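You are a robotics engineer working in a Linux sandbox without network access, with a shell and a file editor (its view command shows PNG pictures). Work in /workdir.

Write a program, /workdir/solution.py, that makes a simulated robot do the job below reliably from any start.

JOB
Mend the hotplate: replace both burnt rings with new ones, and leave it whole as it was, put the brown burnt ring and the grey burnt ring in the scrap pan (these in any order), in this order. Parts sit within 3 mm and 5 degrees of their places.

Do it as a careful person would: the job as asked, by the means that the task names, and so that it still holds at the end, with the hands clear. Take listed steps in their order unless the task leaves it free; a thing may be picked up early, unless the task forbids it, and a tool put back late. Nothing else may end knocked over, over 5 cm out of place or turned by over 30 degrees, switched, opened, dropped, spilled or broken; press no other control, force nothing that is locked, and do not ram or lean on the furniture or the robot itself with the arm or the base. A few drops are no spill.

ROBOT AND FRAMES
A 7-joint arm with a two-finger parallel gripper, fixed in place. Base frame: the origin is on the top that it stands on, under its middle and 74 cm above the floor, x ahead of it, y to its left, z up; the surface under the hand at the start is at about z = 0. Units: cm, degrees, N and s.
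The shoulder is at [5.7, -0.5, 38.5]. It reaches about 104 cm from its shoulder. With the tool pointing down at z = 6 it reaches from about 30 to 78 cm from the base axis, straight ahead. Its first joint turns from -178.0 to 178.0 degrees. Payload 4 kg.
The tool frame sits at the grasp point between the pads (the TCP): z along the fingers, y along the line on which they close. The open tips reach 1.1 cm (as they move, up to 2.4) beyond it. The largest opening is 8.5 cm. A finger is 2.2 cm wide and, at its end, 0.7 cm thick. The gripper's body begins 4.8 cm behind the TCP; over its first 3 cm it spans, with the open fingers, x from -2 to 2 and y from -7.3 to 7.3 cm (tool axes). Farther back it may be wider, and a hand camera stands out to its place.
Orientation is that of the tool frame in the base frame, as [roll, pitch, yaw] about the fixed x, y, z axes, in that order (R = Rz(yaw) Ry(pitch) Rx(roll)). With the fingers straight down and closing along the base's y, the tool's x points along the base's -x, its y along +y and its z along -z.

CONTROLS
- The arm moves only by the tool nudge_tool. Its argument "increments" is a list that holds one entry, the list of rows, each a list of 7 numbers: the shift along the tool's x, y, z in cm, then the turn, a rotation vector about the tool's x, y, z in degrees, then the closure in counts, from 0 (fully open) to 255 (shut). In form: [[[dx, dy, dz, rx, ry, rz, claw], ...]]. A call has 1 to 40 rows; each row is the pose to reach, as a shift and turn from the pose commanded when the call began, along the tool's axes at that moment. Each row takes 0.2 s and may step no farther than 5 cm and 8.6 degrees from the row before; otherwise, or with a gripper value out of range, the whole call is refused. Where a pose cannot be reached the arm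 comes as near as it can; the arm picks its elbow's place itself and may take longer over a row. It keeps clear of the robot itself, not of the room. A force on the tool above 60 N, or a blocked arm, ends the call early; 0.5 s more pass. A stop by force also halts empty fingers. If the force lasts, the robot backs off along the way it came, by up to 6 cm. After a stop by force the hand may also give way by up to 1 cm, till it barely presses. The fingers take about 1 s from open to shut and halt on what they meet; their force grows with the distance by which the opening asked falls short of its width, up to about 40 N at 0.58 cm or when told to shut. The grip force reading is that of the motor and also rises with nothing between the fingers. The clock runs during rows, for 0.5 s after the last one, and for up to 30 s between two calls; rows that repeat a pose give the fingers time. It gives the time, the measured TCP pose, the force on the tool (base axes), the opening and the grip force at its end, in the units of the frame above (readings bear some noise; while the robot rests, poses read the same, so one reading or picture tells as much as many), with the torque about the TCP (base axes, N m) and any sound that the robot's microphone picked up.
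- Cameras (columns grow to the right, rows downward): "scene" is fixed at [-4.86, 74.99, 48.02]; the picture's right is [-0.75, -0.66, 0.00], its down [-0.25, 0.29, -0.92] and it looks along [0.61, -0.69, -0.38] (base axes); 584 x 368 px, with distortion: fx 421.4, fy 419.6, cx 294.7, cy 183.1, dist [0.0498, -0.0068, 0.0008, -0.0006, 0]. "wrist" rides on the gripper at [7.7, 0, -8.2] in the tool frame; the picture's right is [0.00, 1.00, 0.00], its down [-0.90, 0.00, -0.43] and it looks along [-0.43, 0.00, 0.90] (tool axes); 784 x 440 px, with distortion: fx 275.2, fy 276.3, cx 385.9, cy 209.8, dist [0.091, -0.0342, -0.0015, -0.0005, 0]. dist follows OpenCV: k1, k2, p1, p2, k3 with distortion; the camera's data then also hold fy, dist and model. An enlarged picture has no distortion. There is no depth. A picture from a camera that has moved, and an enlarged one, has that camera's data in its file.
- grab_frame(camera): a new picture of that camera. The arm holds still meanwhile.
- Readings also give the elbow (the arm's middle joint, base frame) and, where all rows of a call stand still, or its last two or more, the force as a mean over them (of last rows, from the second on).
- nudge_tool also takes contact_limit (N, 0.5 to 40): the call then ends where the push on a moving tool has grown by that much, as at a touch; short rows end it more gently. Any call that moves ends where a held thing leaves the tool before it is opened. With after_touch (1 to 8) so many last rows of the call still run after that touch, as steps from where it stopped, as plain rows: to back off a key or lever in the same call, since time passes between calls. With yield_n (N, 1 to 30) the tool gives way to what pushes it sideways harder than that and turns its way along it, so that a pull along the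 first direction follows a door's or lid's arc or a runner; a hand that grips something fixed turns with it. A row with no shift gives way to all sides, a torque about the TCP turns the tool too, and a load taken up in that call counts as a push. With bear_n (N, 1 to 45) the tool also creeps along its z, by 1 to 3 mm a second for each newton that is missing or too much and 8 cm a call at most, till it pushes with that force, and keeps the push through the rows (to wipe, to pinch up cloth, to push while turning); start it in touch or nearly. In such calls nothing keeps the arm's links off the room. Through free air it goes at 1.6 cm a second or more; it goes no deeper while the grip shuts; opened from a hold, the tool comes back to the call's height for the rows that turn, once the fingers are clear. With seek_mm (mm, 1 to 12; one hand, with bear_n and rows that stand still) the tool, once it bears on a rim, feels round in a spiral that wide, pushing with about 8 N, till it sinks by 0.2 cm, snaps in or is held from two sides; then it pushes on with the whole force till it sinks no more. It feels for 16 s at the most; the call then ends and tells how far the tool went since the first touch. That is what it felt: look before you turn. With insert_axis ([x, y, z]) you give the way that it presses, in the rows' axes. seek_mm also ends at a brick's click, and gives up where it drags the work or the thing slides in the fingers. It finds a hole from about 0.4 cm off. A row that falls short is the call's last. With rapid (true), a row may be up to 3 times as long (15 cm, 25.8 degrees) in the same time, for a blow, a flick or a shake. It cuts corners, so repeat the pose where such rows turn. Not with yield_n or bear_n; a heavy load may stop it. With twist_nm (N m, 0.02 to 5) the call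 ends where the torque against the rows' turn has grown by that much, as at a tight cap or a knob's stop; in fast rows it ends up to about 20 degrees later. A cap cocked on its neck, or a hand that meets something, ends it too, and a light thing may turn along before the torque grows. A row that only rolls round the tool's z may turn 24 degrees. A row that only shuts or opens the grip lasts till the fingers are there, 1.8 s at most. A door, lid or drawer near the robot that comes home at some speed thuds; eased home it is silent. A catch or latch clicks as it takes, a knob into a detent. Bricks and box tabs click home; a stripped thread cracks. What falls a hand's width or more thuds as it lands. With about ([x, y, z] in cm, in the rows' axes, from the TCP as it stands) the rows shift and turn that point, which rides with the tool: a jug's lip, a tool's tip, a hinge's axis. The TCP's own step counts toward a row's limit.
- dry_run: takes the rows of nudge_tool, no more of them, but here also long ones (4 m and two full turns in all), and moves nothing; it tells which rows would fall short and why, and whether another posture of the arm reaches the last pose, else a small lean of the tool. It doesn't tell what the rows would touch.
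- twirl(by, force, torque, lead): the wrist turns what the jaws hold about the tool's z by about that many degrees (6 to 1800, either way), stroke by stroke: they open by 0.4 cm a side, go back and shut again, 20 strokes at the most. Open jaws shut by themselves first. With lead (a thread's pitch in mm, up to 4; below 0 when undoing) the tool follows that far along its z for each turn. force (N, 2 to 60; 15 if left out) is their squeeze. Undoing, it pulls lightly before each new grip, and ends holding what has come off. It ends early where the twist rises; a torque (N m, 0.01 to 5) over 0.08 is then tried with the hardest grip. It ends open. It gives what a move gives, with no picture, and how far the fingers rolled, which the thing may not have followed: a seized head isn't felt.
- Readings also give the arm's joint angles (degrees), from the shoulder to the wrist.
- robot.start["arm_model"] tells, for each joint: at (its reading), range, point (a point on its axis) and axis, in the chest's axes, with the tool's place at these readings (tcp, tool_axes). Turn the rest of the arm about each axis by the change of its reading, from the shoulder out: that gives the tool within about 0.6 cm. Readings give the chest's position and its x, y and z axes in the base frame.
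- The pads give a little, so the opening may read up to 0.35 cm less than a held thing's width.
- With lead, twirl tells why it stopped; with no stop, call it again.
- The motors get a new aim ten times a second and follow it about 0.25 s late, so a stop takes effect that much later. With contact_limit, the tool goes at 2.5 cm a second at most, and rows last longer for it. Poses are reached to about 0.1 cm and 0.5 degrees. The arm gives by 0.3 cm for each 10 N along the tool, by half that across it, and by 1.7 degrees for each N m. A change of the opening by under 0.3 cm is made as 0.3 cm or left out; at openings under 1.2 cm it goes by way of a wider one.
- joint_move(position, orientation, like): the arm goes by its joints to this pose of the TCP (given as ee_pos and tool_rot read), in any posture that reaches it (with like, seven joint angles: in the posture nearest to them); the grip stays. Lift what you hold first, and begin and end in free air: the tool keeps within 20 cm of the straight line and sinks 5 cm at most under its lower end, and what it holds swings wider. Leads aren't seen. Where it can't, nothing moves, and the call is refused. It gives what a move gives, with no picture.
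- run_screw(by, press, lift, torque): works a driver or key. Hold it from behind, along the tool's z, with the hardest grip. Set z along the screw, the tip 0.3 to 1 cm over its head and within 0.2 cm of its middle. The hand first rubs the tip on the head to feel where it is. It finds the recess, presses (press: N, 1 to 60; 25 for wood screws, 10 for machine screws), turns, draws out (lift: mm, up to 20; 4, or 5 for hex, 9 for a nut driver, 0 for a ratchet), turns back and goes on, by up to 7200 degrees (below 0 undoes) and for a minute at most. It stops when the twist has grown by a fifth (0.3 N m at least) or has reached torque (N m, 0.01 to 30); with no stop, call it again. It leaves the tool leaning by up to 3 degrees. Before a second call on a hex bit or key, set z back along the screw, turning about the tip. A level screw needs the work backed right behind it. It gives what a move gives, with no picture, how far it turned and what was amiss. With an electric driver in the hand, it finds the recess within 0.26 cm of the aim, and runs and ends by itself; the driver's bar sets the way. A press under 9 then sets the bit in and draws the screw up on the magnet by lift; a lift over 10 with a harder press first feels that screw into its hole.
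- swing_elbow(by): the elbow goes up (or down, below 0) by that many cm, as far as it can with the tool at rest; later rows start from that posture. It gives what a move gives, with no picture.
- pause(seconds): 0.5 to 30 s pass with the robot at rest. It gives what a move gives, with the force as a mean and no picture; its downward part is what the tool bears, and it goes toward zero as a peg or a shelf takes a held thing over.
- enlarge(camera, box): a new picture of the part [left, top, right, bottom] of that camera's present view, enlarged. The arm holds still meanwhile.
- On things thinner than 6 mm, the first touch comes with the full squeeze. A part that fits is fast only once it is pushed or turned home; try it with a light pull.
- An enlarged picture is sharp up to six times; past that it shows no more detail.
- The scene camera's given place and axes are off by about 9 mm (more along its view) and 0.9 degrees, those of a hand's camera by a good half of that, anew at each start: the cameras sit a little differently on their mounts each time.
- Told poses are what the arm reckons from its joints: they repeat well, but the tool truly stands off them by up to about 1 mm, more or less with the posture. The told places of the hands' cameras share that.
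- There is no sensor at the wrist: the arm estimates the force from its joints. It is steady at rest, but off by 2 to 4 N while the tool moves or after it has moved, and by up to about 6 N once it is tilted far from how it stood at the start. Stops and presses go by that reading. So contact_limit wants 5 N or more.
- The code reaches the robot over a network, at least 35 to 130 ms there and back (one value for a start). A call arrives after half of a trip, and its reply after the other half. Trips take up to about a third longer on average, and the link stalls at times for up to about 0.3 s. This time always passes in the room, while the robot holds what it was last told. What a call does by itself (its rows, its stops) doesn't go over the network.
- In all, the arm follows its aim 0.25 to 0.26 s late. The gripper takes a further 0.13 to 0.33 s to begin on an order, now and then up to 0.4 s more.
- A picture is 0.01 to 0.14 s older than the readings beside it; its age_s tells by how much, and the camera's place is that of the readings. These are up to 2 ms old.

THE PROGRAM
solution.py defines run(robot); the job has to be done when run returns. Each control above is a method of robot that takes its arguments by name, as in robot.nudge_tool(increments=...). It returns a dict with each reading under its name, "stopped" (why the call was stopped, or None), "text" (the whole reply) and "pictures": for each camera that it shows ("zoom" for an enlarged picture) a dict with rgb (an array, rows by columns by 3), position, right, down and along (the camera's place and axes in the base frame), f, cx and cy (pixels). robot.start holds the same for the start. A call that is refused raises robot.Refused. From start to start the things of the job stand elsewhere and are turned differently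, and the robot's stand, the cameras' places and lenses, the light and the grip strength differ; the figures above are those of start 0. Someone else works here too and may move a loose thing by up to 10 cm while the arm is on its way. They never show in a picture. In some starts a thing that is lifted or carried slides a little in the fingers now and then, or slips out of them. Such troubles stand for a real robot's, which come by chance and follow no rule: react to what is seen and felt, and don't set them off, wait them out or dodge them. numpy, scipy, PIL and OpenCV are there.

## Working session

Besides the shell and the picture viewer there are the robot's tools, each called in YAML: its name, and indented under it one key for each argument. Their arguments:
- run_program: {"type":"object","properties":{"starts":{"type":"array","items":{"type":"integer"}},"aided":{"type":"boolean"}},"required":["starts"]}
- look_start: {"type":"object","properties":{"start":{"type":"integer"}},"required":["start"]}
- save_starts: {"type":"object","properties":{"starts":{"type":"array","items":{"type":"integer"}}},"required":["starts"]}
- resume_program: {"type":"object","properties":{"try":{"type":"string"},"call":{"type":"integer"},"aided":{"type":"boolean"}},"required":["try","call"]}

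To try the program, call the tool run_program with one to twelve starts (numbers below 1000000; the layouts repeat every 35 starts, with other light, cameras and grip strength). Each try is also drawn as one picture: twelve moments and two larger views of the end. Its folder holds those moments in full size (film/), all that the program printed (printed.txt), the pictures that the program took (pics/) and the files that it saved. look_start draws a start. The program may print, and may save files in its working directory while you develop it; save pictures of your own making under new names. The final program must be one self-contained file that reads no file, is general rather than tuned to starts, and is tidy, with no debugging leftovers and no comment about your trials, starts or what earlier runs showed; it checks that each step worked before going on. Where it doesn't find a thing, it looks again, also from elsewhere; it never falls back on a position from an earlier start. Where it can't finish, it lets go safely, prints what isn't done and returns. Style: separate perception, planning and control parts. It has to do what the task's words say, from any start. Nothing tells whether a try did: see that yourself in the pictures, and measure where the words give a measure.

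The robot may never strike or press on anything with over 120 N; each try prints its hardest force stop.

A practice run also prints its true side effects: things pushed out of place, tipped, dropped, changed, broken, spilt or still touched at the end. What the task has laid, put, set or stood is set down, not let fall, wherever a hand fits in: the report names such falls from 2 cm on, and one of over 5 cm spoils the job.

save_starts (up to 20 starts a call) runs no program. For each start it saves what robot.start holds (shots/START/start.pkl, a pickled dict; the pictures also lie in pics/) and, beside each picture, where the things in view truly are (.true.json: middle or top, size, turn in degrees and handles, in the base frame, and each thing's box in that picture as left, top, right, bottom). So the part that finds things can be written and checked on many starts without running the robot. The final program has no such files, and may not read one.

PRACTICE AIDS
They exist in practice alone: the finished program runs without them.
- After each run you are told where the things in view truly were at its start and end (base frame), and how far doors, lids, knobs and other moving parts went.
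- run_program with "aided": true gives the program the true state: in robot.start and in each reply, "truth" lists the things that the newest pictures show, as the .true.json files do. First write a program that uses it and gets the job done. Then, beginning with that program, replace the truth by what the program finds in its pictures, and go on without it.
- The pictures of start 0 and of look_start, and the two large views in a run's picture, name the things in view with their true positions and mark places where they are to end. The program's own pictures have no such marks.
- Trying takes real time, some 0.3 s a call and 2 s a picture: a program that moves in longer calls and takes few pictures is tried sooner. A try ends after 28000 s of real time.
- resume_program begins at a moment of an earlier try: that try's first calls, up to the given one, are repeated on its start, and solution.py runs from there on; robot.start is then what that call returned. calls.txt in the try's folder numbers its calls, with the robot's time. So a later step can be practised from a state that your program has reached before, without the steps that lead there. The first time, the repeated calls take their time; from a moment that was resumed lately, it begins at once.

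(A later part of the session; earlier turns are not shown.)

```bash
cd /workdir; cat src/20_fit.py src/30_find.py
```

```text
# ----------------------------------------------------------------------------
# Perception: pictures, and fitting shapes to their edges
# ----------------------------------------------------------------------------

Fit = namedtuple("Fit", "pose support seen")

MOUNT_PLAY = (0.5, 0.5, 0.7, 0.6, 0.6, 0.6)


class View:
    """A picture with its camera, and the solids that are known to block the view."""

    def __init__(self, picture, mount=None, blockers=()):
        self.rgb = np.asarray(picture["rgb"])[..., :3].astype(np.float32)
        self.smooth = cv2.GaussianBlur(self.rgb, (0, 0), 0.8)
        axes = np.array([picture["right"], picture["down"], picture["along"]], float).T
        self.told = pose(picture["position"], axes=Rotation.from_matrix(axes).as_matrix())
        self.mount = np.eye(4) if mount is None else mount
        self.focal = np.array([picture["f"], picture.get("fy") or picture["f"]], float)
        self.middle = np.array([picture["cx"], picture["cy"]], float)
        dist = picture.get("dist")
        self.dist = np.zeros(5) if dist is None else np.asarray(dist, float)
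        self.size = np.array(self.rgb.shape[1::-1])
        self.blockers = list(blockers)

    @property
    def camera(self):
        return self.told @ self.mount

    def project(self, points, camera=None):
        """Pixels of the points; those outside the lens's field land far off the picture."""
        p = mapped(inverse(self.camera if camera is None else camera), points)
        depth = np.maximum(p[..., 2], 1e-3)
        x, y = p[..., 0] / depth, p[..., 1] / depth
        r2 = np.minimum(x * x + y * y, 2.6)
        k1, k2, p1, p2, k3 = self.dist
        gain = 1 + r2 * (k1 + r2 * (k2 + r2 * k3))
        u = x * gain + 2 * p1 * x * y + p2 * (r2 + 2 * x * x)
        v = y * gain + 2 * p2 * x * y + p1 * (r2 + 2 * y * y)
        return np.where((r2 < 2.6)[..., None], np.stack([u, v], -1) * self.focal + self.middle, -1e4)

    def sees(self, points, solids=(), border=3):
        """Which points lie in the picture with nothing in front of them."""
        pixels = self.project(points)
        free = ((pixels > border) & (pixels < self.size - 1 - border)).all(axis=1)
        eye = self.camera[:3, 3]
        for solid in itertools.chain(self.blockers, solids):
            if free.any():
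                free[free] = ~solid.hides(points[free], eye)
        return free

    def sample(self, pixels, image=None):
        grid = np.ascontiguousarray(pixels.reshape(len(pixels), -1, 2), np.float32)
        colours = cv2.remap(self.smooth if image is None else image, grid, None, cv2.INTER_LINEAR,
                            borderMode=cv2.BORDER_REPLICATE)
        return colours.reshape(*pixels.shape[:-1], 3)

    def colours(self, points, solids=()):
        """The colours of those of the points that can be seen."""
        points = points[self.sees(points, solids)]
        return self.sample(self.project(points)) if len(points) else np.zeros((0, 3))

    def plan_view(self, middle, half, height, scale):
        """The level plane at that height as seen from above: colours, mask and the cells' places."""
        ticks = np.arange(-half, half + 1e-6, 1 / scale)
        x, y = np.meshgrid(middle[0] + ticks, middle[1] + ticks)
        places = np.stack([x, y, np.full_like(x, height)], axis=-1)
        mask = self.sees(places.reshape(-1, 3), border=1).reshape(x.shape)
        return self.sample(self.project(places)), mask, places

    def pixels_per_cm(self, place):
        return self.focal[0] / max(np.linalg.norm(place - self.camera[:3, 3]), 1.0)


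class EdgeScan:
    """The contrast across a shape's expected edges in one view, at a range of offsets."""

    STEP = 0.5
    CLEAR = 0.025

    def __init__(self, view, shape, frame, reach, solids=()):
        eye = mapped(inverse(frame), view.camera[:3, 3])
        local, along, outward, spots, shade, trust = shape.outline(eye)
        beside = mapped(frame, local + 0.12 * outward + 0.3 * unit(eye - local))
        keep = view.sees(beside, placed(shape.solids, frame) + list(solids))
        turn = frame[:3, :3].T
        points, along, outward = mapped(frame, local), along @ turn, outward @ turn
        self.view, self.local, self.spots, self.trust = view, local[keep], spots[keep], trust[keep]
        self.offsets = np.arange(-np.ceil(reach) - 1, np.ceil(reach) + 1.1, self.STEP)
        points, along, outward, shade = points[keep], along[keep], outward[keep], shade[keep]
        self.pixels = view.project(points)
        tangent = unit(view.project(points + 0.02 * along) - self.pixels)
        normal = tangent[:, ::-1] * [1, -1]
        side = ((view.project(points + 0.02 * outward) - self.pixels) * normal).sum(axis=1)
        self.normals = normal * np.where(side < 0, -1, 1)[:, None]
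        self.contrast = np.zeros((0, len(self.offsets)))
        if len(points):
            line = self.pixels[:, None] + self.offsets[:, None] * self.normals[:, None]
            profile = np.mean([view.sample(line + t * tangent[:, None])
                               for t in (-2.4, -1.2, 0, 1.2, 2.4)], axis=0)
            slope = np.gradient(np.sqrt(profile + 6), self.STEP, axis=1) / 6
            self.contrast = np.where(shade[:, None] == 0, np.sqrt((slope ** 2).mean(axis=2)),
                                     np.maximum(shade[:, None] * slope.mean(axis=2), 0))

    def common_shift(self, reach):
        """Each edge's offset under the shift, slight turn and zoom that suits all of them best."""
        ticks = np.linspace(-reach, reach, 2 * int(min(reach, 16)) + 1)
        shifts = np.array([s for s in itertools.product(ticks, ticks) if np.hypot(*s) <= reach])
        spokes = self.pixels - self.pixels.mean(axis=0)
        zoom, turn = (((way * self.normals).sum(axis=1)) for way in (spokes, spokes[:, ::-1] * [1, -1]))
        steps = int(np.linalg.norm(self.local.std(axis=0)) / 5)
        votes = np.tanh(self.contrast / (3 * self.CLEAR)).astype(np.float32)
        votes = cv2.GaussianBlur(votes, (0, 0), sigmaX=max(1.0, reach / 10), sigmaY=0.01)
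        some, options = slice(None, None, len(votes) // 400 + 1), []
        for a, b in itertools.product(range(-steps, steps + 1), repeat=2):
            warp = 0.015 * a * zoom + 0.02 * b * turn
            offsets = self.normals[some] @ shifts.T + warp[some, None]
            cells = np.clip(np.rint((offsets - self.offsets[0]) / self.STEP), 0, votes.shape[1] - 1)
            score = np.take_along_axis(votes[some], cells.astype(int), axis=1).sum(axis=0)
            options.append((score.max(), self.normals @ shifts[score.argmax()] + warp))
        return max(options, key=lambda option: option[0])[1]

    def edges(self, expected, window):
        """The offset and the contrast of the edge that each point finds near the expected offset."""
        c = self.contrast
        peak = np.zeros_like(c)
        peak[:, 1:-1] = c[:, 1:-1] * ((c[:, 1:-1] >= c[:, :-2]) & (c[:, 1:-1] > c[:, 2:]))
        miss = (self.offsets - np.reshape(expected, (-1, 1))) / window
        best = (np.sqrt(peak) * np.exp(-miss ** 2) * (np.abs(miss) <= 1)).argmax(axis=1)
        rows, best = np.arange(len(c)), np.clip(best, 1, c.shape[1] - 2)
        before, here, after = (c[rows, best + k] for k in (-1, 0, 1))
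        fine = np.clip((before - after) / (2 * (before - 2 * here + after) - 1e-9), -1, 1)
        offset = self.offsets[best] + fine * self.STEP
        return offset, peak[rows, best] * (np.abs(offset - expected) <= window)


def fit_shape(views, shape, frame, play, reach=0.6, solids=(), mount_play=None, skew=0.0):
    """Move a shape until its outline lies on the edges in the views.

    play is the expected error of the pose (shift and turn in the shape's own axes; 0 holds
    that freedom fixed) and reach how far off, in cm, its edges may be at first.  With
    mount_play the camera's place on its mount is fitted too, and the views are updated.
    """
    play = np.r_[play, np.zeros(6) if mount_play is None else mount_play]
    free = play > 0
    first, first_mount = frame @ pose(yaw=skew), views[0].mount

    def unpack(x):
        step = np.zeros(12)
        step[free] = x * play[free]
        return first @ twist(step[:6]) @ pose(yaw=-skew), first_mount @ twist(step[6:])

    def residuals(x, matches):
        trial, mount = unpack(x)
        rows = [weight * ((scan.view.project(mapped(trial, scan.local), scan.view.told @ mount)
                           - scan.pixels) * scan.normals).sum(axis=1) - weight * offset
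                for scan, offset, weight in matches]
        return np.concatenate(rows + [0.5 * x])

    x = np.zeros(free.sum())
    for stage, window in enumerate((0.25, 0.25, 0.15, 0.1, 0.1)):
        matches = []
        for view in views:
            scale = view.pixels_per_cm(frame[:3, 3])
            span = max(window * scale, 2.0)
            search = (reach, reach / 2, 0, 0, 0)[stage] * scale
            scan = EdgeScan(view, shape, frame, search + span, solids)
            if len(scan.local) >= 8:
                expected = scan.common_shift(search) if search >= 1 else 0.0
                offset, contrast = scan.edges(expected, span)
                weight = scan.trust * np.tanh(contrast / (2 * scan.CLEAR)) / max(0.25 * span, 0.6)
                matches.append((scan, offset, weight))
        if not matches:
            return Fit(frame, 0.0, 0.0)
        x = least_squares(residuals, x, args=(matches,), loss="cauchy", max_nfev=12,
                          f_scale=3.0 if stage < 2 else 1.0).x
        frame, mount = unpack(x)
        if mount_play is not None:
            for view in views:
                view.mount = mount
    return judge_shape(views, shape, frame, solids)


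def judge_shape(views, shape, frame, solids=()):
    """The share of a shape's visible outline that the views bear out, and the share visible."""
    found, seen = [], []
    for view in views:
        span = max(0.08 * view.pixels_per_cm(frame[:3, 3]), 1.3)
        scan = EdgeScan(view, shape, frame, span, solids)
        found.append(len(set(scan.spots[scan.edges(0.0, span)[1] > scan.CLEAR])))
        seen.append(len(set(scan.spots)))
    return Fit(frame, sum(found) / max(sum(seen), 8), max(seen) / shape.spots)


# ----------------------------------------------------------------------------
# Perception: finding things
# ----------------------------------------------------------------------------

PAN_SUPPORT = 0.55


def brightness(colours):
    return np.log(colours.mean(axis=-1) + 8)


def redness(colours):
    return np.log((colours[..., 0] + 8) / (colours[..., 1] + 8))


def yellowness(colours):
    return np.log((colours[..., 1] + 8) / (colours[..., 2] + 8))


def peaks(score, spacing, least, count):
    """The cells of the highest separate peaks, best first."""
    top = cv2.dilate(score, np.ones((2 * spacing + 1, 2 * spacing + 1), np.uint8))
    rows, columns = np.nonzero((score >= top) & (score > least))
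    order = np.argsort(-score[rows, columns])[:count]
    return list(zip(rows[order], columns[order]))


def match_pattern(view, middle, half, height, feature, pattern, radius):
    """The poses on the bench at which a pattern of high (1) and low (-1) values fits best."""
    scale = 1.5
    colours, mask, places = view.plan_view(middle, half, height, scale)
    mask = mask.astype(np.float32)
    image = feature(colours).astype(np.float32) * mask
    ticks = np.arange(-int(radius * scale), int(radius * scale) + 1) / scale
    x, y = np.meshgrid(ticks, ticks)
    best, best_yaw = np.full(mask.shape, -1, np.float32), np.zeros(mask.shape)

    def total(values, kernel):
        return cv2.filter2D(values, -1, kernel, borderType=cv2.BORDER_CONSTANT)

    for yaw in range(0, 180, 5):
        c, s, _ = heading(yaw)
        signs = pattern(c * x + s * y, c * y - s * x).astype(np.float32)
        area = np.abs(signs)
        count = np.maximum(total(mask, area), 1)
        mean, mean_sign = total(image, area) / count, total(mask, signs) / count
        spread = np.maximum(total(image * image, area) / count - mean ** 2, 0) + 0.01
        score = (total(image, signs) / count - mean * mean_sign) / np.sqrt(
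            spread * np.maximum(1 - mean_sign ** 2, 0.2))
        score *= np.clip(count / area.sum() / 0.8, 0, 1) ** 2
        best_yaw[score > best] = yaw
        best = np.maximum(best, score)
    return [(float(best[cell]), pose([*places[cell][:2], 0], best_yaw[cell]))
            for cell in peaks(best, int(6 * scale), 0.4, 3)]


def hotplate_pattern(x, y):
    """Two dark trays in a bright top."""
    from_tray = np.maximum(np.abs(x), np.abs(np.abs(y) - BURNER_OFFSETS[1]))
    top = (np.abs(x) < BODY_HIGH[0]) & (np.abs(y) < BODY_HIGH[1])
    return 1.0 * (top & (from_tray > TRAY_HALF + 0.3)) - (from_tray < TRAY_HALF - 0.7)


def pan_pattern(x, y):
    """A red oblong with nothing red round it."""
    outside = np.maximum(np.abs(x) - PAN_HALF[0], np.abs(y) - PAN_HALF[1])
    return 1.0 * (outside < 0) - ((outside > 1) & (outside < 4))


def hotplate_guesses(view, middle, half):
    """Rough poses at which the hotplate may stand, each perhaps wrong by a half turn."""
    return [frame for score, frame in match_pattern(view, middle, half, LIP_Z, brightness,
                                                    hotplate_pattern, 24) if score > 0.55]


def face_front(views, hotplate):
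    """Of a pose and its half turn, the one that has the dark knobs in front; None if neither has."""
    knobs = np.array([[BODY_HIGH[0] + x, y, 6.0] for x in (1.2, 1.6, 2.0) for y in BURNER_OFFSETS])

    def darkness(frame):
        solids = placed(HOTPLATE.solids + [Solid.box(BODY_LOW, BODY_HIGH)], frame)
        steps = [0.0]
        for view in views:
            left, knob, right = (view.colours(mapped(frame, knobs + y * Y), solids) for y in (-4, 0, 4))
            if min(len(left), len(knob), len(right)) > 1:
                left, knob, right = (np.median(brightness(c)) for c in (left, knob, right))
                steps.append(min(left, right) - knob)
        return max(steps)

    best = max((hotplate, hotplate @ pose(yaw=180)), key=darkness)
    return best if darkness(best) > 0.3 else None


def find_pan(view, middle, half, solids=()):
    """The pose of the scrap pan, or None."""
    for score, guess in match_pattern(view, middle, half, PAN_HEIGHT / 2, redness, pan_pattern, 16):
        fits = [fit_shape([view], PAN, guess @ pose(shift), [1, 1, 0, 0, 0, 5], reach, solids)
                for shift, reach in ((0 * X, 1.5), (0.4 * X + 0.3 * Y, 0.3), (-0.4 * X - 0.3 * Y, 0.3))]
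        fit = max(fits, key=lambda fit: fit.support)
        if score > 0.5 and is_sound(fit, PAN_SUPPORT, 0.5):
            return fit.pose
    return None


def edge_field(view, middle, half, height, scale):
    """The edges in a level plane, faint ones as strong ones, as doubled angles; and the cells' places."""
    image = np.sqrt(view.smooth + 6)
    gx, gy = cv2.Sobel(image, -1, 1, 0) / 8, cv2.Sobel(image, -1, 0, 1) / 8
    tensor = np.stack([gx * gx, gx * gy, gy * gy], axis=-1).mean(axis=2)
    tensor /= tensor[..., :1] + tensor[..., 2:] + 0.08 ** 2
    blur = max(0.1 * view.pixels_per_cm(np.r_[middle[:2], height]), 0.5)
    _, mask, places = view.plan_view(middle, half, height, scale)
    pixels = view.project(places)
    xx, xy, yy = np.moveaxis(view.sample(pixels, cv2.GaussianBlur(tensor, (0, 0), blur)), -1, 0)
    u, v = np.moveaxis(np.gradient(pixels, axis=1) + 1j * np.gradient(pixels, axis=0), -1, 0)
    size = xx * np.abs(u) ** 2 + 2 * xy * (u * v.conj()).real + yy * np.abs(v) ** 2
    field = (xx * u * u + 2 * xy * u * v + yy * v * v) / (size + 1e-9) * (xx + yy)
    return field * cv2.erode(mask.astype(np.uint8), None), places


def search_shape(view, shape, guesses, half, count):
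    """The guesses, slid about within a square, whose top edges match the picture best.

    The guesses stand at one place and height and differ in how they are turned and tilted.
    """
    scale, middle, eye = 5.0, guesses[0][:3, 3], view.camera[:3, 3]
    points, _, outward = shape.outline(1e3 * Z)[:3]
    on_top = points[:, 2] > points[:, 2].max() - 0.6
    points, outward = points[on_top], outward[on_top]
    height = middle[2] + points[:, 2].mean()
    field, places = edge_field(view, middle, half, height, scale)
    found = []
    for guess in guesses:
        rays, normals = mapped(guess, points) - eye, outward @ guess[:3, :3].T
        cells = np.rint(scale * (eye + rays * (height - eye[2]) / rays[:, 2:] - middle)).astype(int)
        size = np.abs(cells[:, :2]).max()
        kernel = np.zeros((2 * size + 1, 2 * size + 1), complex)
        np.add.at(kernel, (size + cells[:, 1], size + cells[:, 0]),
                  (normals[:, 0] + 1j * normals[:, 1]) ** 2 / len(points))
        score = sum(cv2.filter2D(part(field).astype(np.float32), -1, part(kernel).astype(np.float32),
                                 borderType=cv2.BORDER_CONSTANT) for part in (np.real, np.imag))
        found += [(score[cell], shifted(guess, (places[cell] - middle) * [1, 1, 0]))
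                  for cell in peaks(score, int(scale), 0.15, count)]
    best = []
    for _, frame in sorted(found, key=lambda option: -option[0]):
        if len(best) < count and all(apart(frame, other) > 0.8 or abs(
                wrap(yaw_of(frame) - yaw_of(other), 90)) > 7 for other in best):
            best.append(frame)
    return best


def notch_angle(views, frame, solids):
    """The turn from a ring's x to where its face has a gap, and how plain the gap is."""
    angles = np.arange(-180, 180, 2)
    marks = []
    for view in views:
        def band(radius):
            points = mapped(frame, radius * heading(angles) + RING_HEIGHT * Z)
            colours = np.sqrt(view.sample(view.project(points)) + 6)
            colours[~view.sees(points, solids)] = np.nan
            return sum(np.roll(colours, k, axis=0) for k in (-1, 0, 1)) / 3

        rim, face = (band(NOTCH_X + 0.13) + band(NOTCH_X + 0.25)) / 2, band(NOTCH_X - 0.17)
        gap = np.array([np.roll(rim, k, axis=0) for k in range(-5, 6)])
        steps = [np.linalg.norm(gap - beside, axis=2).mean(axis=0)
                 for beside in (face, np.roll(rim, 9, axis=0), np.roll(rim, -9, axis=0))]
        marks.append(np.nan_to_num(np.fmin(np.minimum(steps[0], steps[1]),
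                                           np.minimum(steps[0], steps[2]))))
    mark = np.convolve(np.tile(np.mean(marks, axis=0), 3), np.ones(5) / 5, "same")[180:360]
    return float(angles[mark.argmax()]), float(mark.max())


def fit_notch(views, frame, solids):
    """A new ring's pose, turned to where its notch shows best."""
    turn, plainness = notch_angle(views, frame, solids)
    guesses = [frame] + [frame @ pose(yaw=turn)] * (plainness > 0.5)
    fits = [fit_shape(views, NEW_RING.shape, guess, [0.1, 0.1, 0, 0, 0, 5], 0.1, solids)
            for guess in guesses]
    if plainness > 2.5 and abs(turn) > 20:
        return fits[-1].pose
    return max(fits[::-1], key=lambda fit: fit.support).pose


def plain_shape(kind):
    """A kind's shape, without any notch."""
    return BURNT_RING.shape if kind is NEW_RING else kind.shape


def fit_part(views, kind, frame, play, reach, solids=(), skew=0.0):
    """Fit a part near a pose; a round one keeps its turn."""
    play = np.array(play, float) * [1, 1, 1, 1, 1, kind is GRATE]
    return fit_shape(views, plain_shape(kind), frame, play, reach, solids, skew=skew)


def is_sound(fit, support=0.7, seen=0.3):
    return fit.support > support and fit.seen > seen


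def fit_flat(views, kind, frame, level, solids):
    """Fit a part that lies flat at a known height."""
    return fit_part(views, kind, pose([*frame[:2, 3], level], yaw_of(frame)),
                    [0.3, 0.3, 0, 0, 0, 3], 0.4, solids)


def refit(views, kind, frame, solids):
    """The pose of a part if it still lies at about that place, height and tilt; else None."""
    if tilt_of(frame) > 0.01:
        fit = fit_part(views, kind, frame, [0.3, 0.3, 0.05, 0.5, 0.5, 3], 0.8, solids)
    else:
        free = fit_part(views, kind, frame, [0.7, 0.7, 0.5, 8, 8, 5], 1.0, solids)
        fit = fit_flat(views, kind, free.pose, frame[2, 3], solids)
        rise, tilt = (0.3, 1.5) if kind is GRATE else (0.75, 6.0)
        if fit.support < free.support - 0.03 and (abs(free.pose[2, 3] - frame[2, 3]) > rise
                                                  or tilt_of(free.pose) > tilt):
            return None
    if not is_sound(fit):
        return None
    return fit_notch(views, fit.pose, solids) if kind is NEW_RING else fit.pose


def fit_held(view, kind, tool, grip):
    """The pose of a held part, which may have slid along the pads or swung between them."""
    pivot, skew = pose((kind.holds[0].tip + 0.5) * Z), hand_yaw(inverse(grip))
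    fits = []
    for swing in np.array([0, 20, -20, 40, -40]) * RING_RADIUS / kind.radius:
        guess = tool @ grip @ pivot @ twist([0, 0, 0, *(swing * grip[1, :3])]) @ inverse(pivot)
        fits.append(fit_part([view], kind, guess, [0.4, 0.1, 0.3, 0, 5, 5], 0.8, skew=skew))
        if fits[0].support > 0.85:
            break
    fit = max(fits, key=lambda fit: fit.support + 0.05 * (fit is fits[0]))
    return fit.pose if is_sound(fit) else None


def is_brass(views, frame, solids):
    """Whether a ring's face or walls show the yellow of new brass."""
    rim = heading(np.arange(0, 360, 10))
    points = mapped(frame, np.vstack([2.2 * rim + RING_HEIGHT * Z, (RING_RADIUS + 0.02) * rim + 0.8 * Z,
                                      (RING_BORE - 0.02) * rim + 0.8 * Z]))
    solids = list(solids) + placed(RING_SOLIDS, shifted(frame, -0.05 * Z))
    colours = np.vstack([view.colours(points, solids) for view in views])
    return len(colours) > 10 and np.percentile(yellowness(colours) - redness(colours), 80) > 0.23


def ring_guesses(view, middle, half, solids):
    """The poses at which rings seem to lie on the bench within a square, likeliest first."""
    fits = [fit_part([view], NEW_RING, guess, [0.5, 0.5, 0, 0, 0, 0], 0.4, solids)
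            for guess in search_shape(view, plain_shape(NEW_RING), [pose([*middle[:2], 0])], half, 8)]
    return [fit.pose for fit in sorted(fits, key=lambda fit: -fit.support) if is_sound(fit)]


def find_part(views, kind, last, half, solids):
    """Fits of the parts of a kind that lie near a pose, at any height and tilt, best first."""
    turns, heights = [np.eye(4)], (0, TRAY_Z, CAP_SEAT_Z, TRAY_Z + GRATE_HEIGHT + 0.5)
    if kind is GRATE:
        tilts = [0 * X] + list(12 * heading(np.arange(0, 360, 60)))
        turns = [pose(5 * Z) @ twist([0, 0, 0, *tilt]) @ pose(-5 * Z, yaw)
                 for yaw in range(-44, 46, 4) for tilt in tilts]
        heights = (TRAY_Z + 0.5, TRAY_Z + 2.5) + (0,) * (half > 12)
    guesses = [guess for view in views for z in heights for guess in search_shape(
        view, plain_shape(kind), [pose([*last[:2, 3], z], yaw_of(last)) @ turn for turn in turns],
        half + kind.radius, 5)]
    fits = [fit_part(views, kind, guess, [1, 1, 1, 12, 12, 5], 1.2, solids) for guess in guesses]
    fits = [fit_part(views, kind, fit.pose, [1, 1, 1, 12, 12, 5], 0.5, solids)
            for fit in fits if fit.support > 0.5]
    return sorted((fit for fit in fits if is_sound(fit) and (
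        kind.radius != RING_RADIUS or is_brass(views, fit.pose, solids) == (kind is NEW_RING))),
                  key=lambda fit: -fit.support)


def resting_pose(views, kind, fit, levels, solids):
    """A found part's pose: flat on the nearest of the levels, unless the views speak against that."""
    level = min(levels, key=lambda z: abs(z - fit.pose[2, 3]))
    flat = fit_flat(views, kind, fit.pose, level, solids)
    frame = flat.pose if flat.support > fit.support - 0.04 else fit.pose
    return fit_notch(views, frame, solids) if kind is NEW_RING else frame


def bench_colour(view, hotplate, solids):
    """The usual colour of the bench round the hotplate, or None where too little of it shows."""
    points = np.array([[x, y, 0] for x in range(-12, 17, 2) for y in range(-28, 29, 2)
                       if x > 13 or abs(y) > 22])
    colours = view.colours(mapped(hotplate, points), solids)
    return np.median(colours, axis=0) if len(colours) > 20 else None


def bench_share(views, place, radius):
    """How much of a disc has the bench's colour in one of the views, given with that colour."""
    ticks = np.linspace(-radius, radius, 9)
    points = place + np.array([[x, y, 0] for x in ticks for y in ticks if np.hypot(x, y) <= radius])
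    wood = np.zeros(len(points), bool)
    for view, colour in views:
        seen = view.sample(view.project(points))
        wood |= (view.sees(points) & (np.abs(yellowness(seen) - yellowness(colour)) < 0.13)
                 & (np.abs(redness(seen) - redness(colour)) < 0.2))
    return float(wood.mean())
```

run_program:
  starts: [100,101,102,103,104,105,106,107,108,109,110,111]

```text
start 100: the program ran to its end; ended at 457 s after 331 calls; force stops 0; side effects: none; picture: runs/025_start100/film.png
truly, at the start (base frame, cm): new flame ring middle [15.8, 24.3, 0.8], turned 89.0 degrees; burner cap middle [55.0, 12.0, 11.7], turned -180.0 degrees; pan grate middle [55.0, 12.0, 11.3], turned -180.0 degrees; new flame ring middle [18.0, 16.4, 0.8], turned 99.0 degrees; burner cap middle [35.0, 12.0, 11.7], turned -180.0 degrees; pan grate middle [35.0, 12.0, 11.3], turned -180.0 degrees; burnt ring middle [55.0, 12.0, 10.7], turned -180.0 degrees; burnt ring middle [35.0, 12.0, 10.7], turned -180.0 degrees; scrap top [77.3, 22.8, 0.4], turned -159.0 degrees; salvaged hotplate right knob middle [35.0, 24.1, 4.5], turned to 0.0 degrees (shut 0.0, open 90.0); salvaged hotplate middle [45.0, 11.0, 5.6], turned -180.0 degrees; salvaged hotplate left knob middle [55.0, 24.1, 4.5], turned to -0.0 degrees (shut 0.0, open 90.0)
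truly, at the end (base frame, cm): new flame ring middle [55.1, 12.0, 10.7], turned -180.0 degrees; burner cap middle [55.1, 12.1, 11.7], turned 180.0 degrees; pan grate middle [55.0, 11.9, 11.3], turned 180.0 degrees; new flame ring middle [34.9, 12.0, 10.7], turned 180.0 degrees; burner cap middle [34.9, 11.9, 11.7], turned -180.0 degrees; pan grate middle [35.0, 12.0, 11.3], turned -179.0 degrees; burnt ring middle [80.2, 23.9, 1.2], turned 171.0 degrees; burnt ring middle [74.0, 21.5, 1.2], turned -143.0 degrees; scrap top [77.3, 22.8, 0.4], turned -159.0 degrees; scrap pan middle [77.3, 22.8, 1.5], turned -159.0 degrees; salvaged hotplate left knob middle [55.0, 24.1, 4.5], turned to 0.0 degrees (shut 0.0, open 90.0)
truly, parts that move: salvaged hotplate right knob turns from 0 (shut) to 90 (open) degrees: 0 at the start, 0 to 0 on the way, 0 at the end; salvaged hotplate left knob turns from 0 (shut) to 90 (open) degrees: -0 at the start, -0 to -0 on the way, 0 at the end
The hotplate is mended and both burnt rings are in the scrap pan.

start 101: the program ran to its end; ended at 411 s after 293 calls; force stops 0; side effects: none; picture: runs/025_start101/film.png
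truly, at the start (base frame, cm): new flame ring middle [31.7, 27.4, 0.8], turned -175.0 degrees; burner cap middle [54.4, -9.2, 11.7], turned 135.0 degrees; pan grate middle [54.4, -9.2, 11.3], turned 135.0 degrees; new flame ring middle [37.5, 35.0, 0.8], turned -134.0 degrees; burner cap middle [40.3, 4.9, 11.7], turned 135.0 degrees; pan grate middle [40.3, 4.9, 11.3], turned 135.0 degrees; burnt ring middle [54.4, -9.2, 10.7], turned 135.0 degrees; burnt ring middle [40.3, 4.9, 10.7], turned 135.0 degrees; scrap top [72.2, -27.5, 0.4], turned 116.0 degrees; salvaged hotplate middle [46.7, -2.8, 5.6], turned 135.0 degrees; salvaged hotplate right knob middle [48.9, 13.5, 4.5], turned to 0.0 degrees (shut 0.0, open 90.0); salvaged hotplate left knob middle [63.0, -0.6, 4.5], turned to 0.0 degrees (shut 0.0, open 90.0)
truly, at the end (base frame, cm): new flame ring middle [54.5, -9.1, 10.7], turned 135.0 degrees; burner cap middle [54.4, -9.1, 11.7], turned 135.0 degrees; pan grate middle [54.5, -9.2, 11.3], turned 135.0 degrees; new flame ring middle [40.3, 5.0, 10.7], turned 135.0 degrees; burner cap middle [40.3, 5.1, 11.7], turned 135.0 degrees; pan grate middle [40.3, 5.0, 11.3], turned 135.0 degrees; burnt ring middle [73.5, -30.1, 1.2], turned 116.0 degrees; burnt ring middle [70.2, -23.9, 1.2], turned 176.0 degrees; scrap top [72.2, -27.5, 0.4], turned 116.0 degrees; scrap pan middle [72.2, -27.5, 1.5], turned 116.0 degrees; salvaged hotplate left knob middle [63.0, -0.6, 4.5], turned to 0.0 degrees (shut 0.0, open 90.0)
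truly, parts that move: salvaged hotplate right knob turns from 0 (shut) to 90 (open) degrees: 0 at the start, 0 to 0 on the way, 0 at the end; salvaged hotplate left knob turns from 0 (shut) to 90 (open) degrees: 0 at the start, 0 to 0 on the way, 0 at the end
The hotplate is mended and both burnt rings are in the scrap pan.

start 102: the program ran to its end; ended at 415 s after 293 calls; force stops 0; side effects: none; picture: runs/025_start102/film.png
truly, at the start (base frame, cm): new flame ring middle [10.6, 34.0, 0.8], turned -126.0 degrees; burner cap middle [55.0, 22.0, 11.7], turned 180.0 degrees; pan grate middle [55.0, 22.0, 11.3], turned 180.0 degrees; new flame ring middle [-1.8, 38.1, 0.8], turned 125.0 degrees; burner cap middle [35.0, 22.0, 11.7], turned 180.0 degrees; pan grate middle [35.0, 22.0, 11.3], turned 180.0 degrees; burnt ring middle [55.0, 22.0, 10.7], turned 180.0 degrees; burnt ring middle [35.0, 22.0, 10.7], turned 180.0 degrees; scrap top [78.7, 25.2, 0.4], turned 167.0 degrees; salvaged hotplate right knob middle [35.0, 34.1, 4.5], turned to 0.0 degrees (shut 0.0, open 90.0); salvaged hotplate middle [45.0, 21.0, 5.6], turned 180.0 degrees; salvaged hotplate left knob middle [55.0, 34.1, 4.5], turned to 0.0 degrees (shut 0.0, open 90.0)
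truly, at the end (base frame, cm): new flame ring middle [55.0, 22.0, 10.7], turned -180.0 degrees; burner cap middle [54.9, 22.0, 11.7], turned 180.0 degrees; pan grate middle [55.0, 22.1, 11.3], turned 180.0 degrees; new flame ring middle [35.0, 22.0, 10.7], turned -179.0 degrees; burner cap middle [35.0, 22.0, 11.7], turned -180.0 degrees; pan grate middle [35.0, 22.1, 11.3], turned -180.0 degrees; burnt ring middle [81.7, 24.6, 1.2], turned 123.0 degrees; burnt ring middle [75.1, 25.8, 1.2], turned -178.0 degrees; scrap top [78.7, 25.2, 0.4], turned 167.0 degrees; scrap pan middle [78.7, 25.2, 1.5], turned 167.0 degrees; salvaged hotplate left knob middle [55.0, 34.1, 4.5], turned to 0.0 degrees (shut 0.0, open 90.0); salvaged hotplate middle [45.0, 21.0, 5.6], turned 180.0 degrees
truly, parts that move: salvaged hotplate right knob turns from 0 (shut) to 90 (open) degrees: 0 at the start, 0 to 0 on the way, 0 at the end; salvaged hotplate left knob turns from 0 (shut) to 90 (open) degrees: 0 at the start, 0 to 0 on the way, 0 at the end
The hotplate is mended and both burnt rings are in the scrap pan.

start 103: the program ran to its end; ended at 470 s after 326 calls; force stops 0; side effects: none; picture: runs/025_start103/film.png
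truly, at the start (base frame, cm): new flame ring middle [41.9, 35.8, 0.8], turned -26.0 degrees; burner cap middle [60.0, 17.0, 11.7], turned 180.0 degrees; pan grate middle [60.0, 17.0, 11.3], turned 180.0 degrees; new flame ring middle [15.7, 29.3, 0.8], turned 67.0 degrees; burner cap middle [40.0, 17.0, 11.7], turned 180.0 degrees; pan grate middle [40.0, 17.0, 11.3], turned 180.0 degrees; burnt ring middle [60.0, 17.0, 10.7], turned 180.0 degrees; burnt ring middle [40.0, 17.0, 10.7], turned 180.0 degrees; scrap top [86.7, 17.5, 0.4], turned -175.0 degrees; salvaged hotplate right knob middle [40.0, 29.1, 4.5], turned to 0.0 degrees (shut 0.0, open 90.0); salvaged hotplate middle [50.0, 16.0, 5.6], turned 180.0 degrees; salvaged hotplate left knob middle [60.0, 29.1, 4.5], turned to 0.0 degrees (shut 0.0, open 90.0)
truly, at the end (base frame, cm): new flame ring middle [60.1, 17.0, 10.7], turned 180.0 degrees; burner cap middle [60.0, 16.9, 11.7], turned -179.0 degrees; pan grate middle [60.0, 16.9, 11.3], turned 180.0 degrees; new flame ring middle [40.1, 16.9, 10.7], turned -180.0 degrees; burner cap middle [40.1, 16.9, 11.7], turned -180.0 degrees; pan grate middle [40.0, 16.9, 11.3], turned 180.0 degrees; burnt ring middle [89.8, 17.7, 1.2], turned 170.0 degrees; burnt ring middle [82.9, 17.0, 1.2], turned -159.0 degrees; scrap top [86.7, 17.5, 0.4], turned -175.0 degrees; scrap pan middle [86.7, 17.5, 1.5], turned -175.0 degrees; salvaged hotplate left knob middle [60.0, 29.1, 4.5], turned to 0.0 degrees (shut 0.0, open 90.0); salvaged hotplate middle [50.0, 16.0, 5.6], turned 180.0 degrees
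truly, parts that move: salvaged hotplate right knob turns from 0 (shut) to 90 (open) degrees: 0 at the start, 0 to 0 on the way, 0 at the end; salvaged hotplate left knob turns from 0 (shut) to 90 (open) degrees: 0 at the start, 0 to 0 on the way, 0 at the end
the fingers did not get hold of the new ring; trying again
The hotplate is mended and both burnt rings are in the scrap pan.

start 104: the program ran to its end; ended at 405 s after 295 calls; force stops 0; side effects: none; picture: runs/025_start104/film.png
truly, at the start (base frame, cm): new flame ring middle [29.7, 28.8, 0.8], turned 59.0 degrees; burner cap middle [60.0, 12.0, 11.7], turned -180.0 degrees; pan grate middle [60.0, 12.0, 11.3], turned -180.0 degrees; new flame ring middle [16.8, 28.0, 0.8], turned -41.0 degrees; burner cap middle [40.0, 12.0, 11.7], turned -180.0 degrees; pan grate middle [40.0, 12.0, 11.3], turned -180.0 degrees; burnt ring middle [60.0, 12.0, 10.7], turned -180.0 degrees; burnt ring middle [40.0, 12.0, 10.7], turned -180.0 degrees; scrap top [81.1, 15.1, 0.4], turned -157.0 degrees; leaflet middle [40.8, -13.4, 13.3], turned 177.0 degrees; salvaged hotplate middle [50.0, 11.0, 5.6], turned -180.0 degrees
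truly, at the end (base frame, cm): new flame ring middle [60.0, 12.0, 10.7], turned -180.0 degrees; burner cap middle [60.0, 12.0, 11.7], turned -180.0 degrees; pan grate middle [59.9, 12.0, 11.3], turned -180.0 degrees; new flame ring middle [40.0, 12.0, 10.7], turned 180.0 degrees; burner cap middle [39.9, 12.0, 11.7], turned 180.0 degrees; pan grate middle [40.0, 12.0, 11.3], turned -180.0 degrees; burnt ring middle [83.9, 16.2, 1.2], turned 173.0 degrees; burnt ring middle [77.8, 13.6, 1.2], turned -82.0 degrees; scrap top [81.1, 15.1, 0.4], turned -157.0 degrees; scrap pan middle [81.1, 15.1, 1.5], turned -157.0 degrees; salvaged hotplate left knob middle [60.0, 24.1, 4.5], turned to 0.0 degrees (shut 0.0, open 90.0); salvaged hotplate middle [50.0, 11.0, 5.6], turned -180.0 degrees
truly, parts that move: salvaged hotplate right knob turns from 0 (shut) to 90 (open) degrees: 0 at the start, 0 to 0 on the way, 0 at the end; salvaged hotplate left knob turns from 0 (shut) to 90 (open) degrees: -0 at the start, -0 to -0 on the way, 0 at the end
The hotplate is mended and both burnt rings are in the scrap pan.

start 105: the program ran to its end; ended at 465 s after 324 calls; force stops 0; side effects: none; picture: runs/025_start105/film.png
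truly, at the start (base frame, cm): new flame ring middle [26.1, 27.1, 0.8], turned 51.0 degrees; burner cap middle [60.0, 7.0, 11.7], turned 180.0 degrees; pan grate middle [60.0, 7.0, 11.3], turned 180.0 degrees; new flame ring middle [18.7, 14.7, 0.8], turned -177.0 degrees; burner cap middle [40.0, 7.0, 11.7], turned 180.0 degrees; pan grate middle [40.0, 7.0, 11.3], turned 180.0 degrees; burnt ring middle [60.0, 7.0, 10.7], turned 180.0 degrees; burnt ring middle [40.0, 7.0, 10.7], turned 180.0 degrees; scrap top [82.2, 16.2, 0.4], turned -152.0 degrees; leaflet middle [48.2, -29.6, 13.3], turned 171.0 degrees; salvaged hotplate middle [50.0, 6.0, 5.6], turned 180.0 degrees; salvaged hotplate left knob middle [60.0, 19.1, 4.5], turned to 0.0 degrees (shut 0.0, open 90.0)
truly, at the end (base frame, cm): new flame ring middle [60.0, 6.9, 10.7], turned -179.0 degrees; burner cap middle [60.1, 6.9, 11.7], turned -180.0 degrees; pan grate middle [60.1, 6.9, 11.3], turned 180.0 degrees; new flame ring middle [39.9, 6.9, 10.7], turned 179.0 degrees; burner cap middle [39.9, 7.0, 11.7], turned -180.0 degrees; pan grate middle [40.0, 7.0, 11.3], turned 180.0 degrees; burnt ring middle [84.9, 17.6, 1.2], turned -138.0 degrees; burnt ring middle [79.0, 14.4, 1.2], turned -121.0 degrees; scrap top [82.2, 16.2, 0.4], turned -152.0 degrees; scrap pan middle [82.2, 16.2, 1.5], turned -152.0 degrees; salvaged hotplate left knob middle [60.0, 19.1, 4.5], turned to 0.0 degrees (shut 0.0, open 90.0); salvaged hotplate middle [50.0, 6.0, 5.6], turned 180.0 degrees
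truly, parts that move: salvaged hotplate left knob turns from 0 (shut) to 90 (open) degrees: 0 at the start, 0 to 0 on the way, 0 at the end; salvaged hotplate right knob turns from 0 (shut) to 90 (open) degrees: 0 at the start, 0 to 0 on the way, 0 at the end
the grate slipped out of the fingers; trying again
The hotplate is mended and both burnt rings are in the scrap pan.

start 106: the program ran to its end; ended at 507 s after 372 calls; force stops 0; side effects: none; picture: runs/025_start106/film.png
truly, at the start (base frame, cm): new flame ring middle [17.5, 21.9, 0.8], turned -163.0 degrees; burner cap middle [55.0, 12.0, 11.7], turned 180.0 degrees; pan grate middle [55.0, 12.0, 11.3], turned 180.0 degrees; new flame ring middle [2.3, 23.8, 0.8], turned -130.0 degrees; burner cap middle [35.0, 12.0, 11.7], turned 180.0 degrees; pan grate middle [35.0, 12.0, 11.3], turned 180.0 degrees; burnt ring middle [55.0, 12.0, 10.7], turned 180.0 degrees; burnt ring middle [35.0, 12.0, 10.7], turned 180.0 degrees; scrap top [83.5, 23.4, 0.4], turned 176.0 degrees; salvaged hotplate left knob middle [55.0, 24.1, 4.5], turned to 0.0 degrees (shut 0.0, open 90.0); salvaged hotplate right knob middle [35.0, 24.1, 4.5], turned to 0.0 degrees (shut 0.0, open 90.0); salvaged hotplate middle [45.0, 11.0, 5.6], turned 180.0 degrees
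truly, at the end (base frame, cm): new flame ring middle [55.0, 12.0, 10.7], turned -180.0 degrees; burner cap middle [55.0, 12.0, 11.7], turned 180.0 degrees; pan grate middle [55.0, 12.0, 11.3], turned -180.0 degrees; new flame ring middle [35.0, 12.0, 10.7], turned 180.0 degrees; burner cap middle [34.9, 12.1, 11.7], turned 180.0 degrees; pan grate middle [35.1, 12.1, 11.3], turned -180.0 degrees; burnt ring middle [86.4, 23.3, 1.2], turned 161.0 degrees; burnt ring middle [79.9, 23.7, 1.2], turned -154.0 degrees; scrap top [83.5, 23.4, 0.4], turned 176.0 degrees; scrap pan middle [83.5, 23.4, 1.5], turned 176.0 degrees; salvaged hotplate left knob middle [55.0, 24.1, 4.5], turned to 0.0 degrees (shut 0.0, open 90.0); salvaged hotplate middle [45.0, 11.0, 5.6], turned 180.0 degrees
truly, parts that move: salvaged hotplate left knob turns from 0 (shut) to 90 (open) degrees: 0 at the start, 0 to 0 on the way, 0 at the end; salvaged hotplate right knob turns from 0 (shut) to 90 (open) degrees: 0 at the start, 0 to 0 on the way, 0 at the end
the grate slipped out of the fingers; trying again
The hotplate is mended and both burnt rings are in the scrap pan.

start 107: the program ran to its end; ended at 501 s after 346 calls; force stops 0; side effects: none; picture: runs/025_start107/film.png
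truly, at the start (base frame, cm): new flame ring middle [31.6, 23.2, 0.8], turned 121.0 degrees; burner cap middle [47.4, -16.3, 11.7], turned 135.0 degrees; pan grate middle [47.4, -16.3, 11.3], turned 135.0 degrees; new flame ring middle [22.3, 19.3, 0.8], turned 3.0 degrees; burner cap middle [33.2, -2.1, 11.7], turned 135.0 degrees; pan grate middle [33.2, -2.1, 11.3], turned 135.0 degrees; burnt ring middle [47.4, -16.3, 10.7], turned 135.0 degrees; burnt ring middle [33.2, -2.1, 10.7], turned 135.0 degrees; scrap top [74.6, -25.9, 0.4], turned 147.0 degrees; salvaged hotplate middle [39.6, -9.9, 5.6], turned 135.0 degrees; salvaged hotplate left knob middle [55.9, -7.7, 4.5], turned to 0.0 degrees (shut 0.0, open 90.0); leaflet middle [26.2, -36.7, 13.3], turned 148.0 degrees; scrap pan middle [74.6, -25.9, 1.5], turned 147.0 degrees; salvaged hotplate right knob middle [41.8, 6.4, 4.5], turned to 0.0 degrees (shut 0.0, open 90.0)
truly, at the end (base frame, cm): new flame ring middle [47.4, -16.3, 10.7], turned 135.0 degrees; burner cap middle [47.5, -16.2, 11.7], turned 135.0 degrees; pan grate middle [47.5, -16.3, 11.3], turned 135.0 degrees; new flame ring middle [33.3, -2.2, 10.7], turned 135.0 degrees; burner cap middle [33.3, -2.1, 11.7], turned 139.0 degrees; pan grate middle [33.2, -2.1, 11.3], turned 135.0 degrees; burnt ring middle [77.0, -27.6, 1.2], turned 103.0 degrees; burnt ring middle [71.5, -23.9, 1.2], turned 165.0 degrees; scrap top [74.6, -25.9, 0.4], turned 147.0 degrees; scrap pan middle [74.6, -25.9, 1.5], turned 147.0 degrees; salvaged hotplate left knob middle [55.9, -7.7, 4.5], turned to 0.0 degrees (shut 0.0, open 90.0)
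truly, parts that move: salvaged hotplate left knob turns from 0 (shut) to 90 (open) degrees: 0 at the start, 0 to 0 on the way, 0 at the end; salvaged hotplate right knob turns from 0 (shut) to 90 (open) degrees: 0 at the start, 0 to 0 on the way, 0 at the end
the burnt ring slipped out of the fingers; trying again
the burnt ring slipped out of the fingers; trying again
The hotplate is mended and both burnt rings are in the scrap pan.

start 108: the program ran to its end; ended at 406 s after 293 calls; force stops 0; side effects: none; picture: runs/025_start108/film.png
truly, at the start (base frame, cm): new flame ring middle [44.0, 35.8, 0.8], turned -88.0 degrees; burner cap middle [55.0, 17.0, 11.7], turned 180.0 degrees; pan grate middle [55.0, 17.0, 11.3], turned 180.0 degrees; new flame ring middle [16.5, 28.7, 0.8], turned 61.0 degrees; burner cap middle [35.0, 17.0, 11.7], turned 180.0 degrees; pan grate middle [35.0, 17.0, 11.3], turned 180.0 degrees; burnt ring middle [55.0, 17.0, 10.7], turned 180.0 degrees; burnt ring middle [35.0, 17.0, 10.7], turned 180.0 degrees; scrap top [82.8, 27.3, 0.4], turned -144.0 degrees; salvaged hotplate right knob middle [35.0, 29.1, 4.5], turned to 0.0 degrees (shut 0.0, open 90.0); salvaged hotplate left knob middle [55.0, 29.1, 4.5], turned to 0.0 degrees (shut 0.0, open 90.0); salvaged hotplate middle [45.0, 16.0, 5.6], turned 180.0 degrees
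truly, at the end (base frame, cm): new flame ring middle [55.0, 17.0, 10.7], turned 179.0 degrees; burner cap middle [55.1, 17.0, 11.7], turned 180.0 degrees; pan grate middle [55.1, 17.0, 11.3], turned 180.0 degrees; new flame ring middle [35.0, 17.0, 10.7], turned -179.0 degrees; burner cap middle [34.9, 17.0, 11.7], turned -180.0 degrees; pan grate middle [35.0, 17.0, 11.3], turned -180.0 degrees; burnt ring middle [85.2, 29.1, 1.2], turned -130.0 degrees; burnt ring middle [79.8, 25.1, 1.2], turned 111.0 degrees; scrap top [82.8, 27.3, 0.4], turned -144.0 degrees; scrap pan middle [82.8, 27.3, 1.5], turned -144.0 degrees; salvaged hotplate left knob middle [55.0, 29.1, 4.5], turned to 0.0 degrees (shut 0.0, open 90.0); salvaged hotplate middle [45.0, 16.0, 5.6], turned 180.0 degrees
truly, parts that move: salvaged hotplate right knob turns from 0 (shut) to 90 (open) degrees: 0 at the start, 0 to 0 on the way, 0 at the end; salvaged hotplate left knob turns from 0 (shut) to 90 (open) degrees: 0 at the start, 0 to 0 on the way, 0 at the end
The hotplate is mended and both burnt rings are in the scrap pan.

start 109: the program ran to its end; ended at 419 s after 303 calls; force stops 0; side effects: none; picture: runs/025_start109/film.png
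truly, at the start (base frame, cm): new flame ring middle [33.4, 18.6, 0.8], turned 70.0 degrees; burner cap middle [55.0, 2.0, 11.7], turned 180.0 degrees; pan grate middle [55.0, 2.0, 11.3], turned 180.0 degrees; new flame ring middle [14.9, 17.5, 0.8], turned -24.0 degrees; burner cap middle [35.0, 2.0, 11.7], turned 180.0 degrees; pan grate middle [35.0, 2.0, 11.3], turned 180.0 degrees; burnt ring middle [55.0, 2.0, 10.7], turned 180.0 degrees; burnt ring middle [35.0, 2.0, 10.7], turned 180.0 degrees; scrap top [76.9, 4.3, 0.4], turned -178.0 degrees; salvaged hotplate right knob middle [35.0, 14.1, 4.5], turned to 0.0 degrees (shut 0.0, open 90.0)
truly, at the end (base frame, cm): new flame ring middle [55.1, 1.9, 10.7], turned -180.0 degrees; burner cap middle [55.0, 1.9, 11.7], turned -180.0 degrees; pan grate middle [55.1, 1.9, 11.3], turned 180.0 degrees; new flame ring middle [35.0, 2.0, 10.7], turned -179.0 degrees; burner cap middle [34.9, 1.9, 11.7], turned -180.0 degrees; pan grate middle [35.0, 1.9, 11.3], turned 180.0 degrees; burnt ring middle [80.1, 4.2, 1.2], turned 167.0 degrees; burnt ring middle [73.2, 4.1, 1.2], turned -73.0 degrees; scrap top [76.9, 4.3, 0.4], turned -178.0 degrees; scrap pan middle [76.9, 4.3, 1.5], turned -178.0 degrees; salvaged hotplate left knob middle [55.0, 14.1, 4.5], turned to 0.0 degrees (shut 0.0, open 90.0); salvaged hotplate middle [45.0, 1.0, 5.6], turned 180.0 degrees
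truly, parts that move: salvaged hotplate right knob turns from 0 (shut) to 90 (open) degrees: 0 at the start, 0 to 0 on the way, 0 at the end; salvaged hotplate left knob turns from 0 (shut) to 90 (open) degrees: 0 at the start, 0 to 0 on the way, 0 at the end
The hotplate is mended and both burnt rings are in the scrap pan.

start 110: the program ran to its end; ended at 397 s after 293 calls; force stops 0; side effects: none; picture: runs/025_start110/film.png
truly, at the start (base frame, cm): new flame ring middle [37.3, 29.7, 0.8], turned -130.0 degrees; burner cap middle [60.0, 12.0, 11.7], turned 180.0 degrees; pan grate middle [60.0, 12.0, 11.3], turned 180.0 degrees; new flame ring middle [22.7, 23.6, 0.8], turned 173.0 degrees; burner cap middle [40.0, 12.0, 11.7], turned 180.0 degrees; pan grate middle [40.0, 12.0, 11.3], turned 180.0 degrees; burnt ring middle [60.0, 12.0, 10.7], turned 180.0 degrees; burnt ring middle [40.0, 12.0, 10.7], turned 180.0 degrees; scrap top [83.1, 23.6, 0.4], turned -172.0 degrees; leaflet middle [59.2, -14.3, 13.3], turned -180.0 degrees; salvaged hotplate middle [50.0, 11.0, 5.6], turned 180.0 degrees; salvaged hotplate right knob middle [40.0, 24.1, 4.5], turned to 0.0 degrees (shut 0.0, open 90.0)
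truly, at the end (base frame, cm): new flame ring middle [60.1, 12.0, 10.7], turned 180.0 degrees; burner cap middle [60.1, 12.0, 11.7], turned 180.0 degrees; pan grate middle [60.1, 12.0, 11.3], turned -180.0 degrees; new flame ring middle [40.0, 12.0, 10.7], turned -180.0 degrees; burner cap middle [40.0, 11.9, 11.7], turned -179.0 degrees; pan grate middle [40.0, 12.0, 11.3], turned 179.0 degrees; burnt ring middle [86.1, 24.1, 1.2], turned 114.0 degrees; burnt ring middle [79.5, 23.0, 1.2], turned -157.0 degrees; scrap top [83.1, 23.6, 0.4], turned -172.0 degrees; salvaged hotplate left knob middle [60.0, 24.1, 4.5], turned to 0.0 degrees (shut 0.0, open 90.0); scrap pan middle [83.1, 23.6, 1.5], turned -172.0 degrees; salvaged hotplate middle [50.0, 11.0, 5.6], turned 180.0 degrees
truly, parts that move: salvaged hotplate right knob turns from 0 (shut) to 90 (open) degrees: 0 at the start, 0 to 0 on the way, 0 at the end; salvaged hotplate left knob turns from 0 (shut) to 90 (open) degrees: -0 at the start, -0 to -0 on the way, 0 at the end
The hotplate is mended and both burnt rings are in the scrap pan.

start 111: the program ran to its end; ended at 423 s after 295 calls; force stops 0; side effects: none; picture: runs/025_start111/film.png
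truly, at the start (base frame, cm): new flame ring middle [17.3, 28.1, 0.8], turned 51.0 degrees; burner cap middle [55.0, 17.0, 11.7], turned 180.0 degrees; pan grate middle [55.0, 17.0, 11.3], turned 180.0 degrees; new flame ring middle [4.1, 28.5, 0.8], turned -155.0 degrees; burner cap middle [35.0, 17.0, 11.7], turned 180.0 degrees; pan grate middle [35.0, 17.0, 11.3], turned 180.0 degrees; burnt ring middle [55.0, 17.0, 10.7], turned 180.0 degrees; burnt ring middle [35.0, 17.0, 10.7], turned 180.0 degrees; scrap top [78.8, 25.8, 0.4], turned 161.0 degrees; salvaged hotplate right knob middle [35.0, 29.1, 4.5], turned to 0.0 degrees (shut 0.0, open 90.0); salvaged hotplate middle [45.0, 16.0, 5.6], turned 180.0 degrees
truly, at the end (base frame, cm): new flame ring middle [55.0, 17.0, 10.7], turned 179.0 degrees; burner cap middle [55.0, 17.1, 11.7], turned -180.0 degrees; pan grate middle [55.1, 16.9, 11.3], turned 180.0 degrees; new flame ring middle [35.0, 17.0, 10.7], turned -180.0 degrees; burner cap middle [35.1, 17.0, 11.7], turned -180.0 degrees; pan grate middle [35.1, 17.0, 11.3], turned -180.0 degrees; burnt ring middle [81.6, 24.9, 1.2], turned 176.0 degrees; burnt ring middle [75.4, 27.0, 1.2], turned -109.0 degrees; scrap top [78.8, 25.8, 0.4], turned 161.0 degrees; scrap pan middle [78.8, 25.8, 1.5], turned 161.0 degrees; salvaged hotplate left knob middle [55.0, 29.1, 4.5], turned to 0.0 degrees (shut 0.0, open 90.0)
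truly, parts that move: salvaged hotplate right knob turns from 0 (shut) to 90 (open) degrees: 0 at the start, 0 to 0 on the way, 0 at the end; salvaged hotplate left knob turns from 0 (shut) to 90 (open) degrees: 0 at the start, 0 to 0 on the way, 0 at the end
The hotplate is mended and both burnt rings are in the scrap pan.
```

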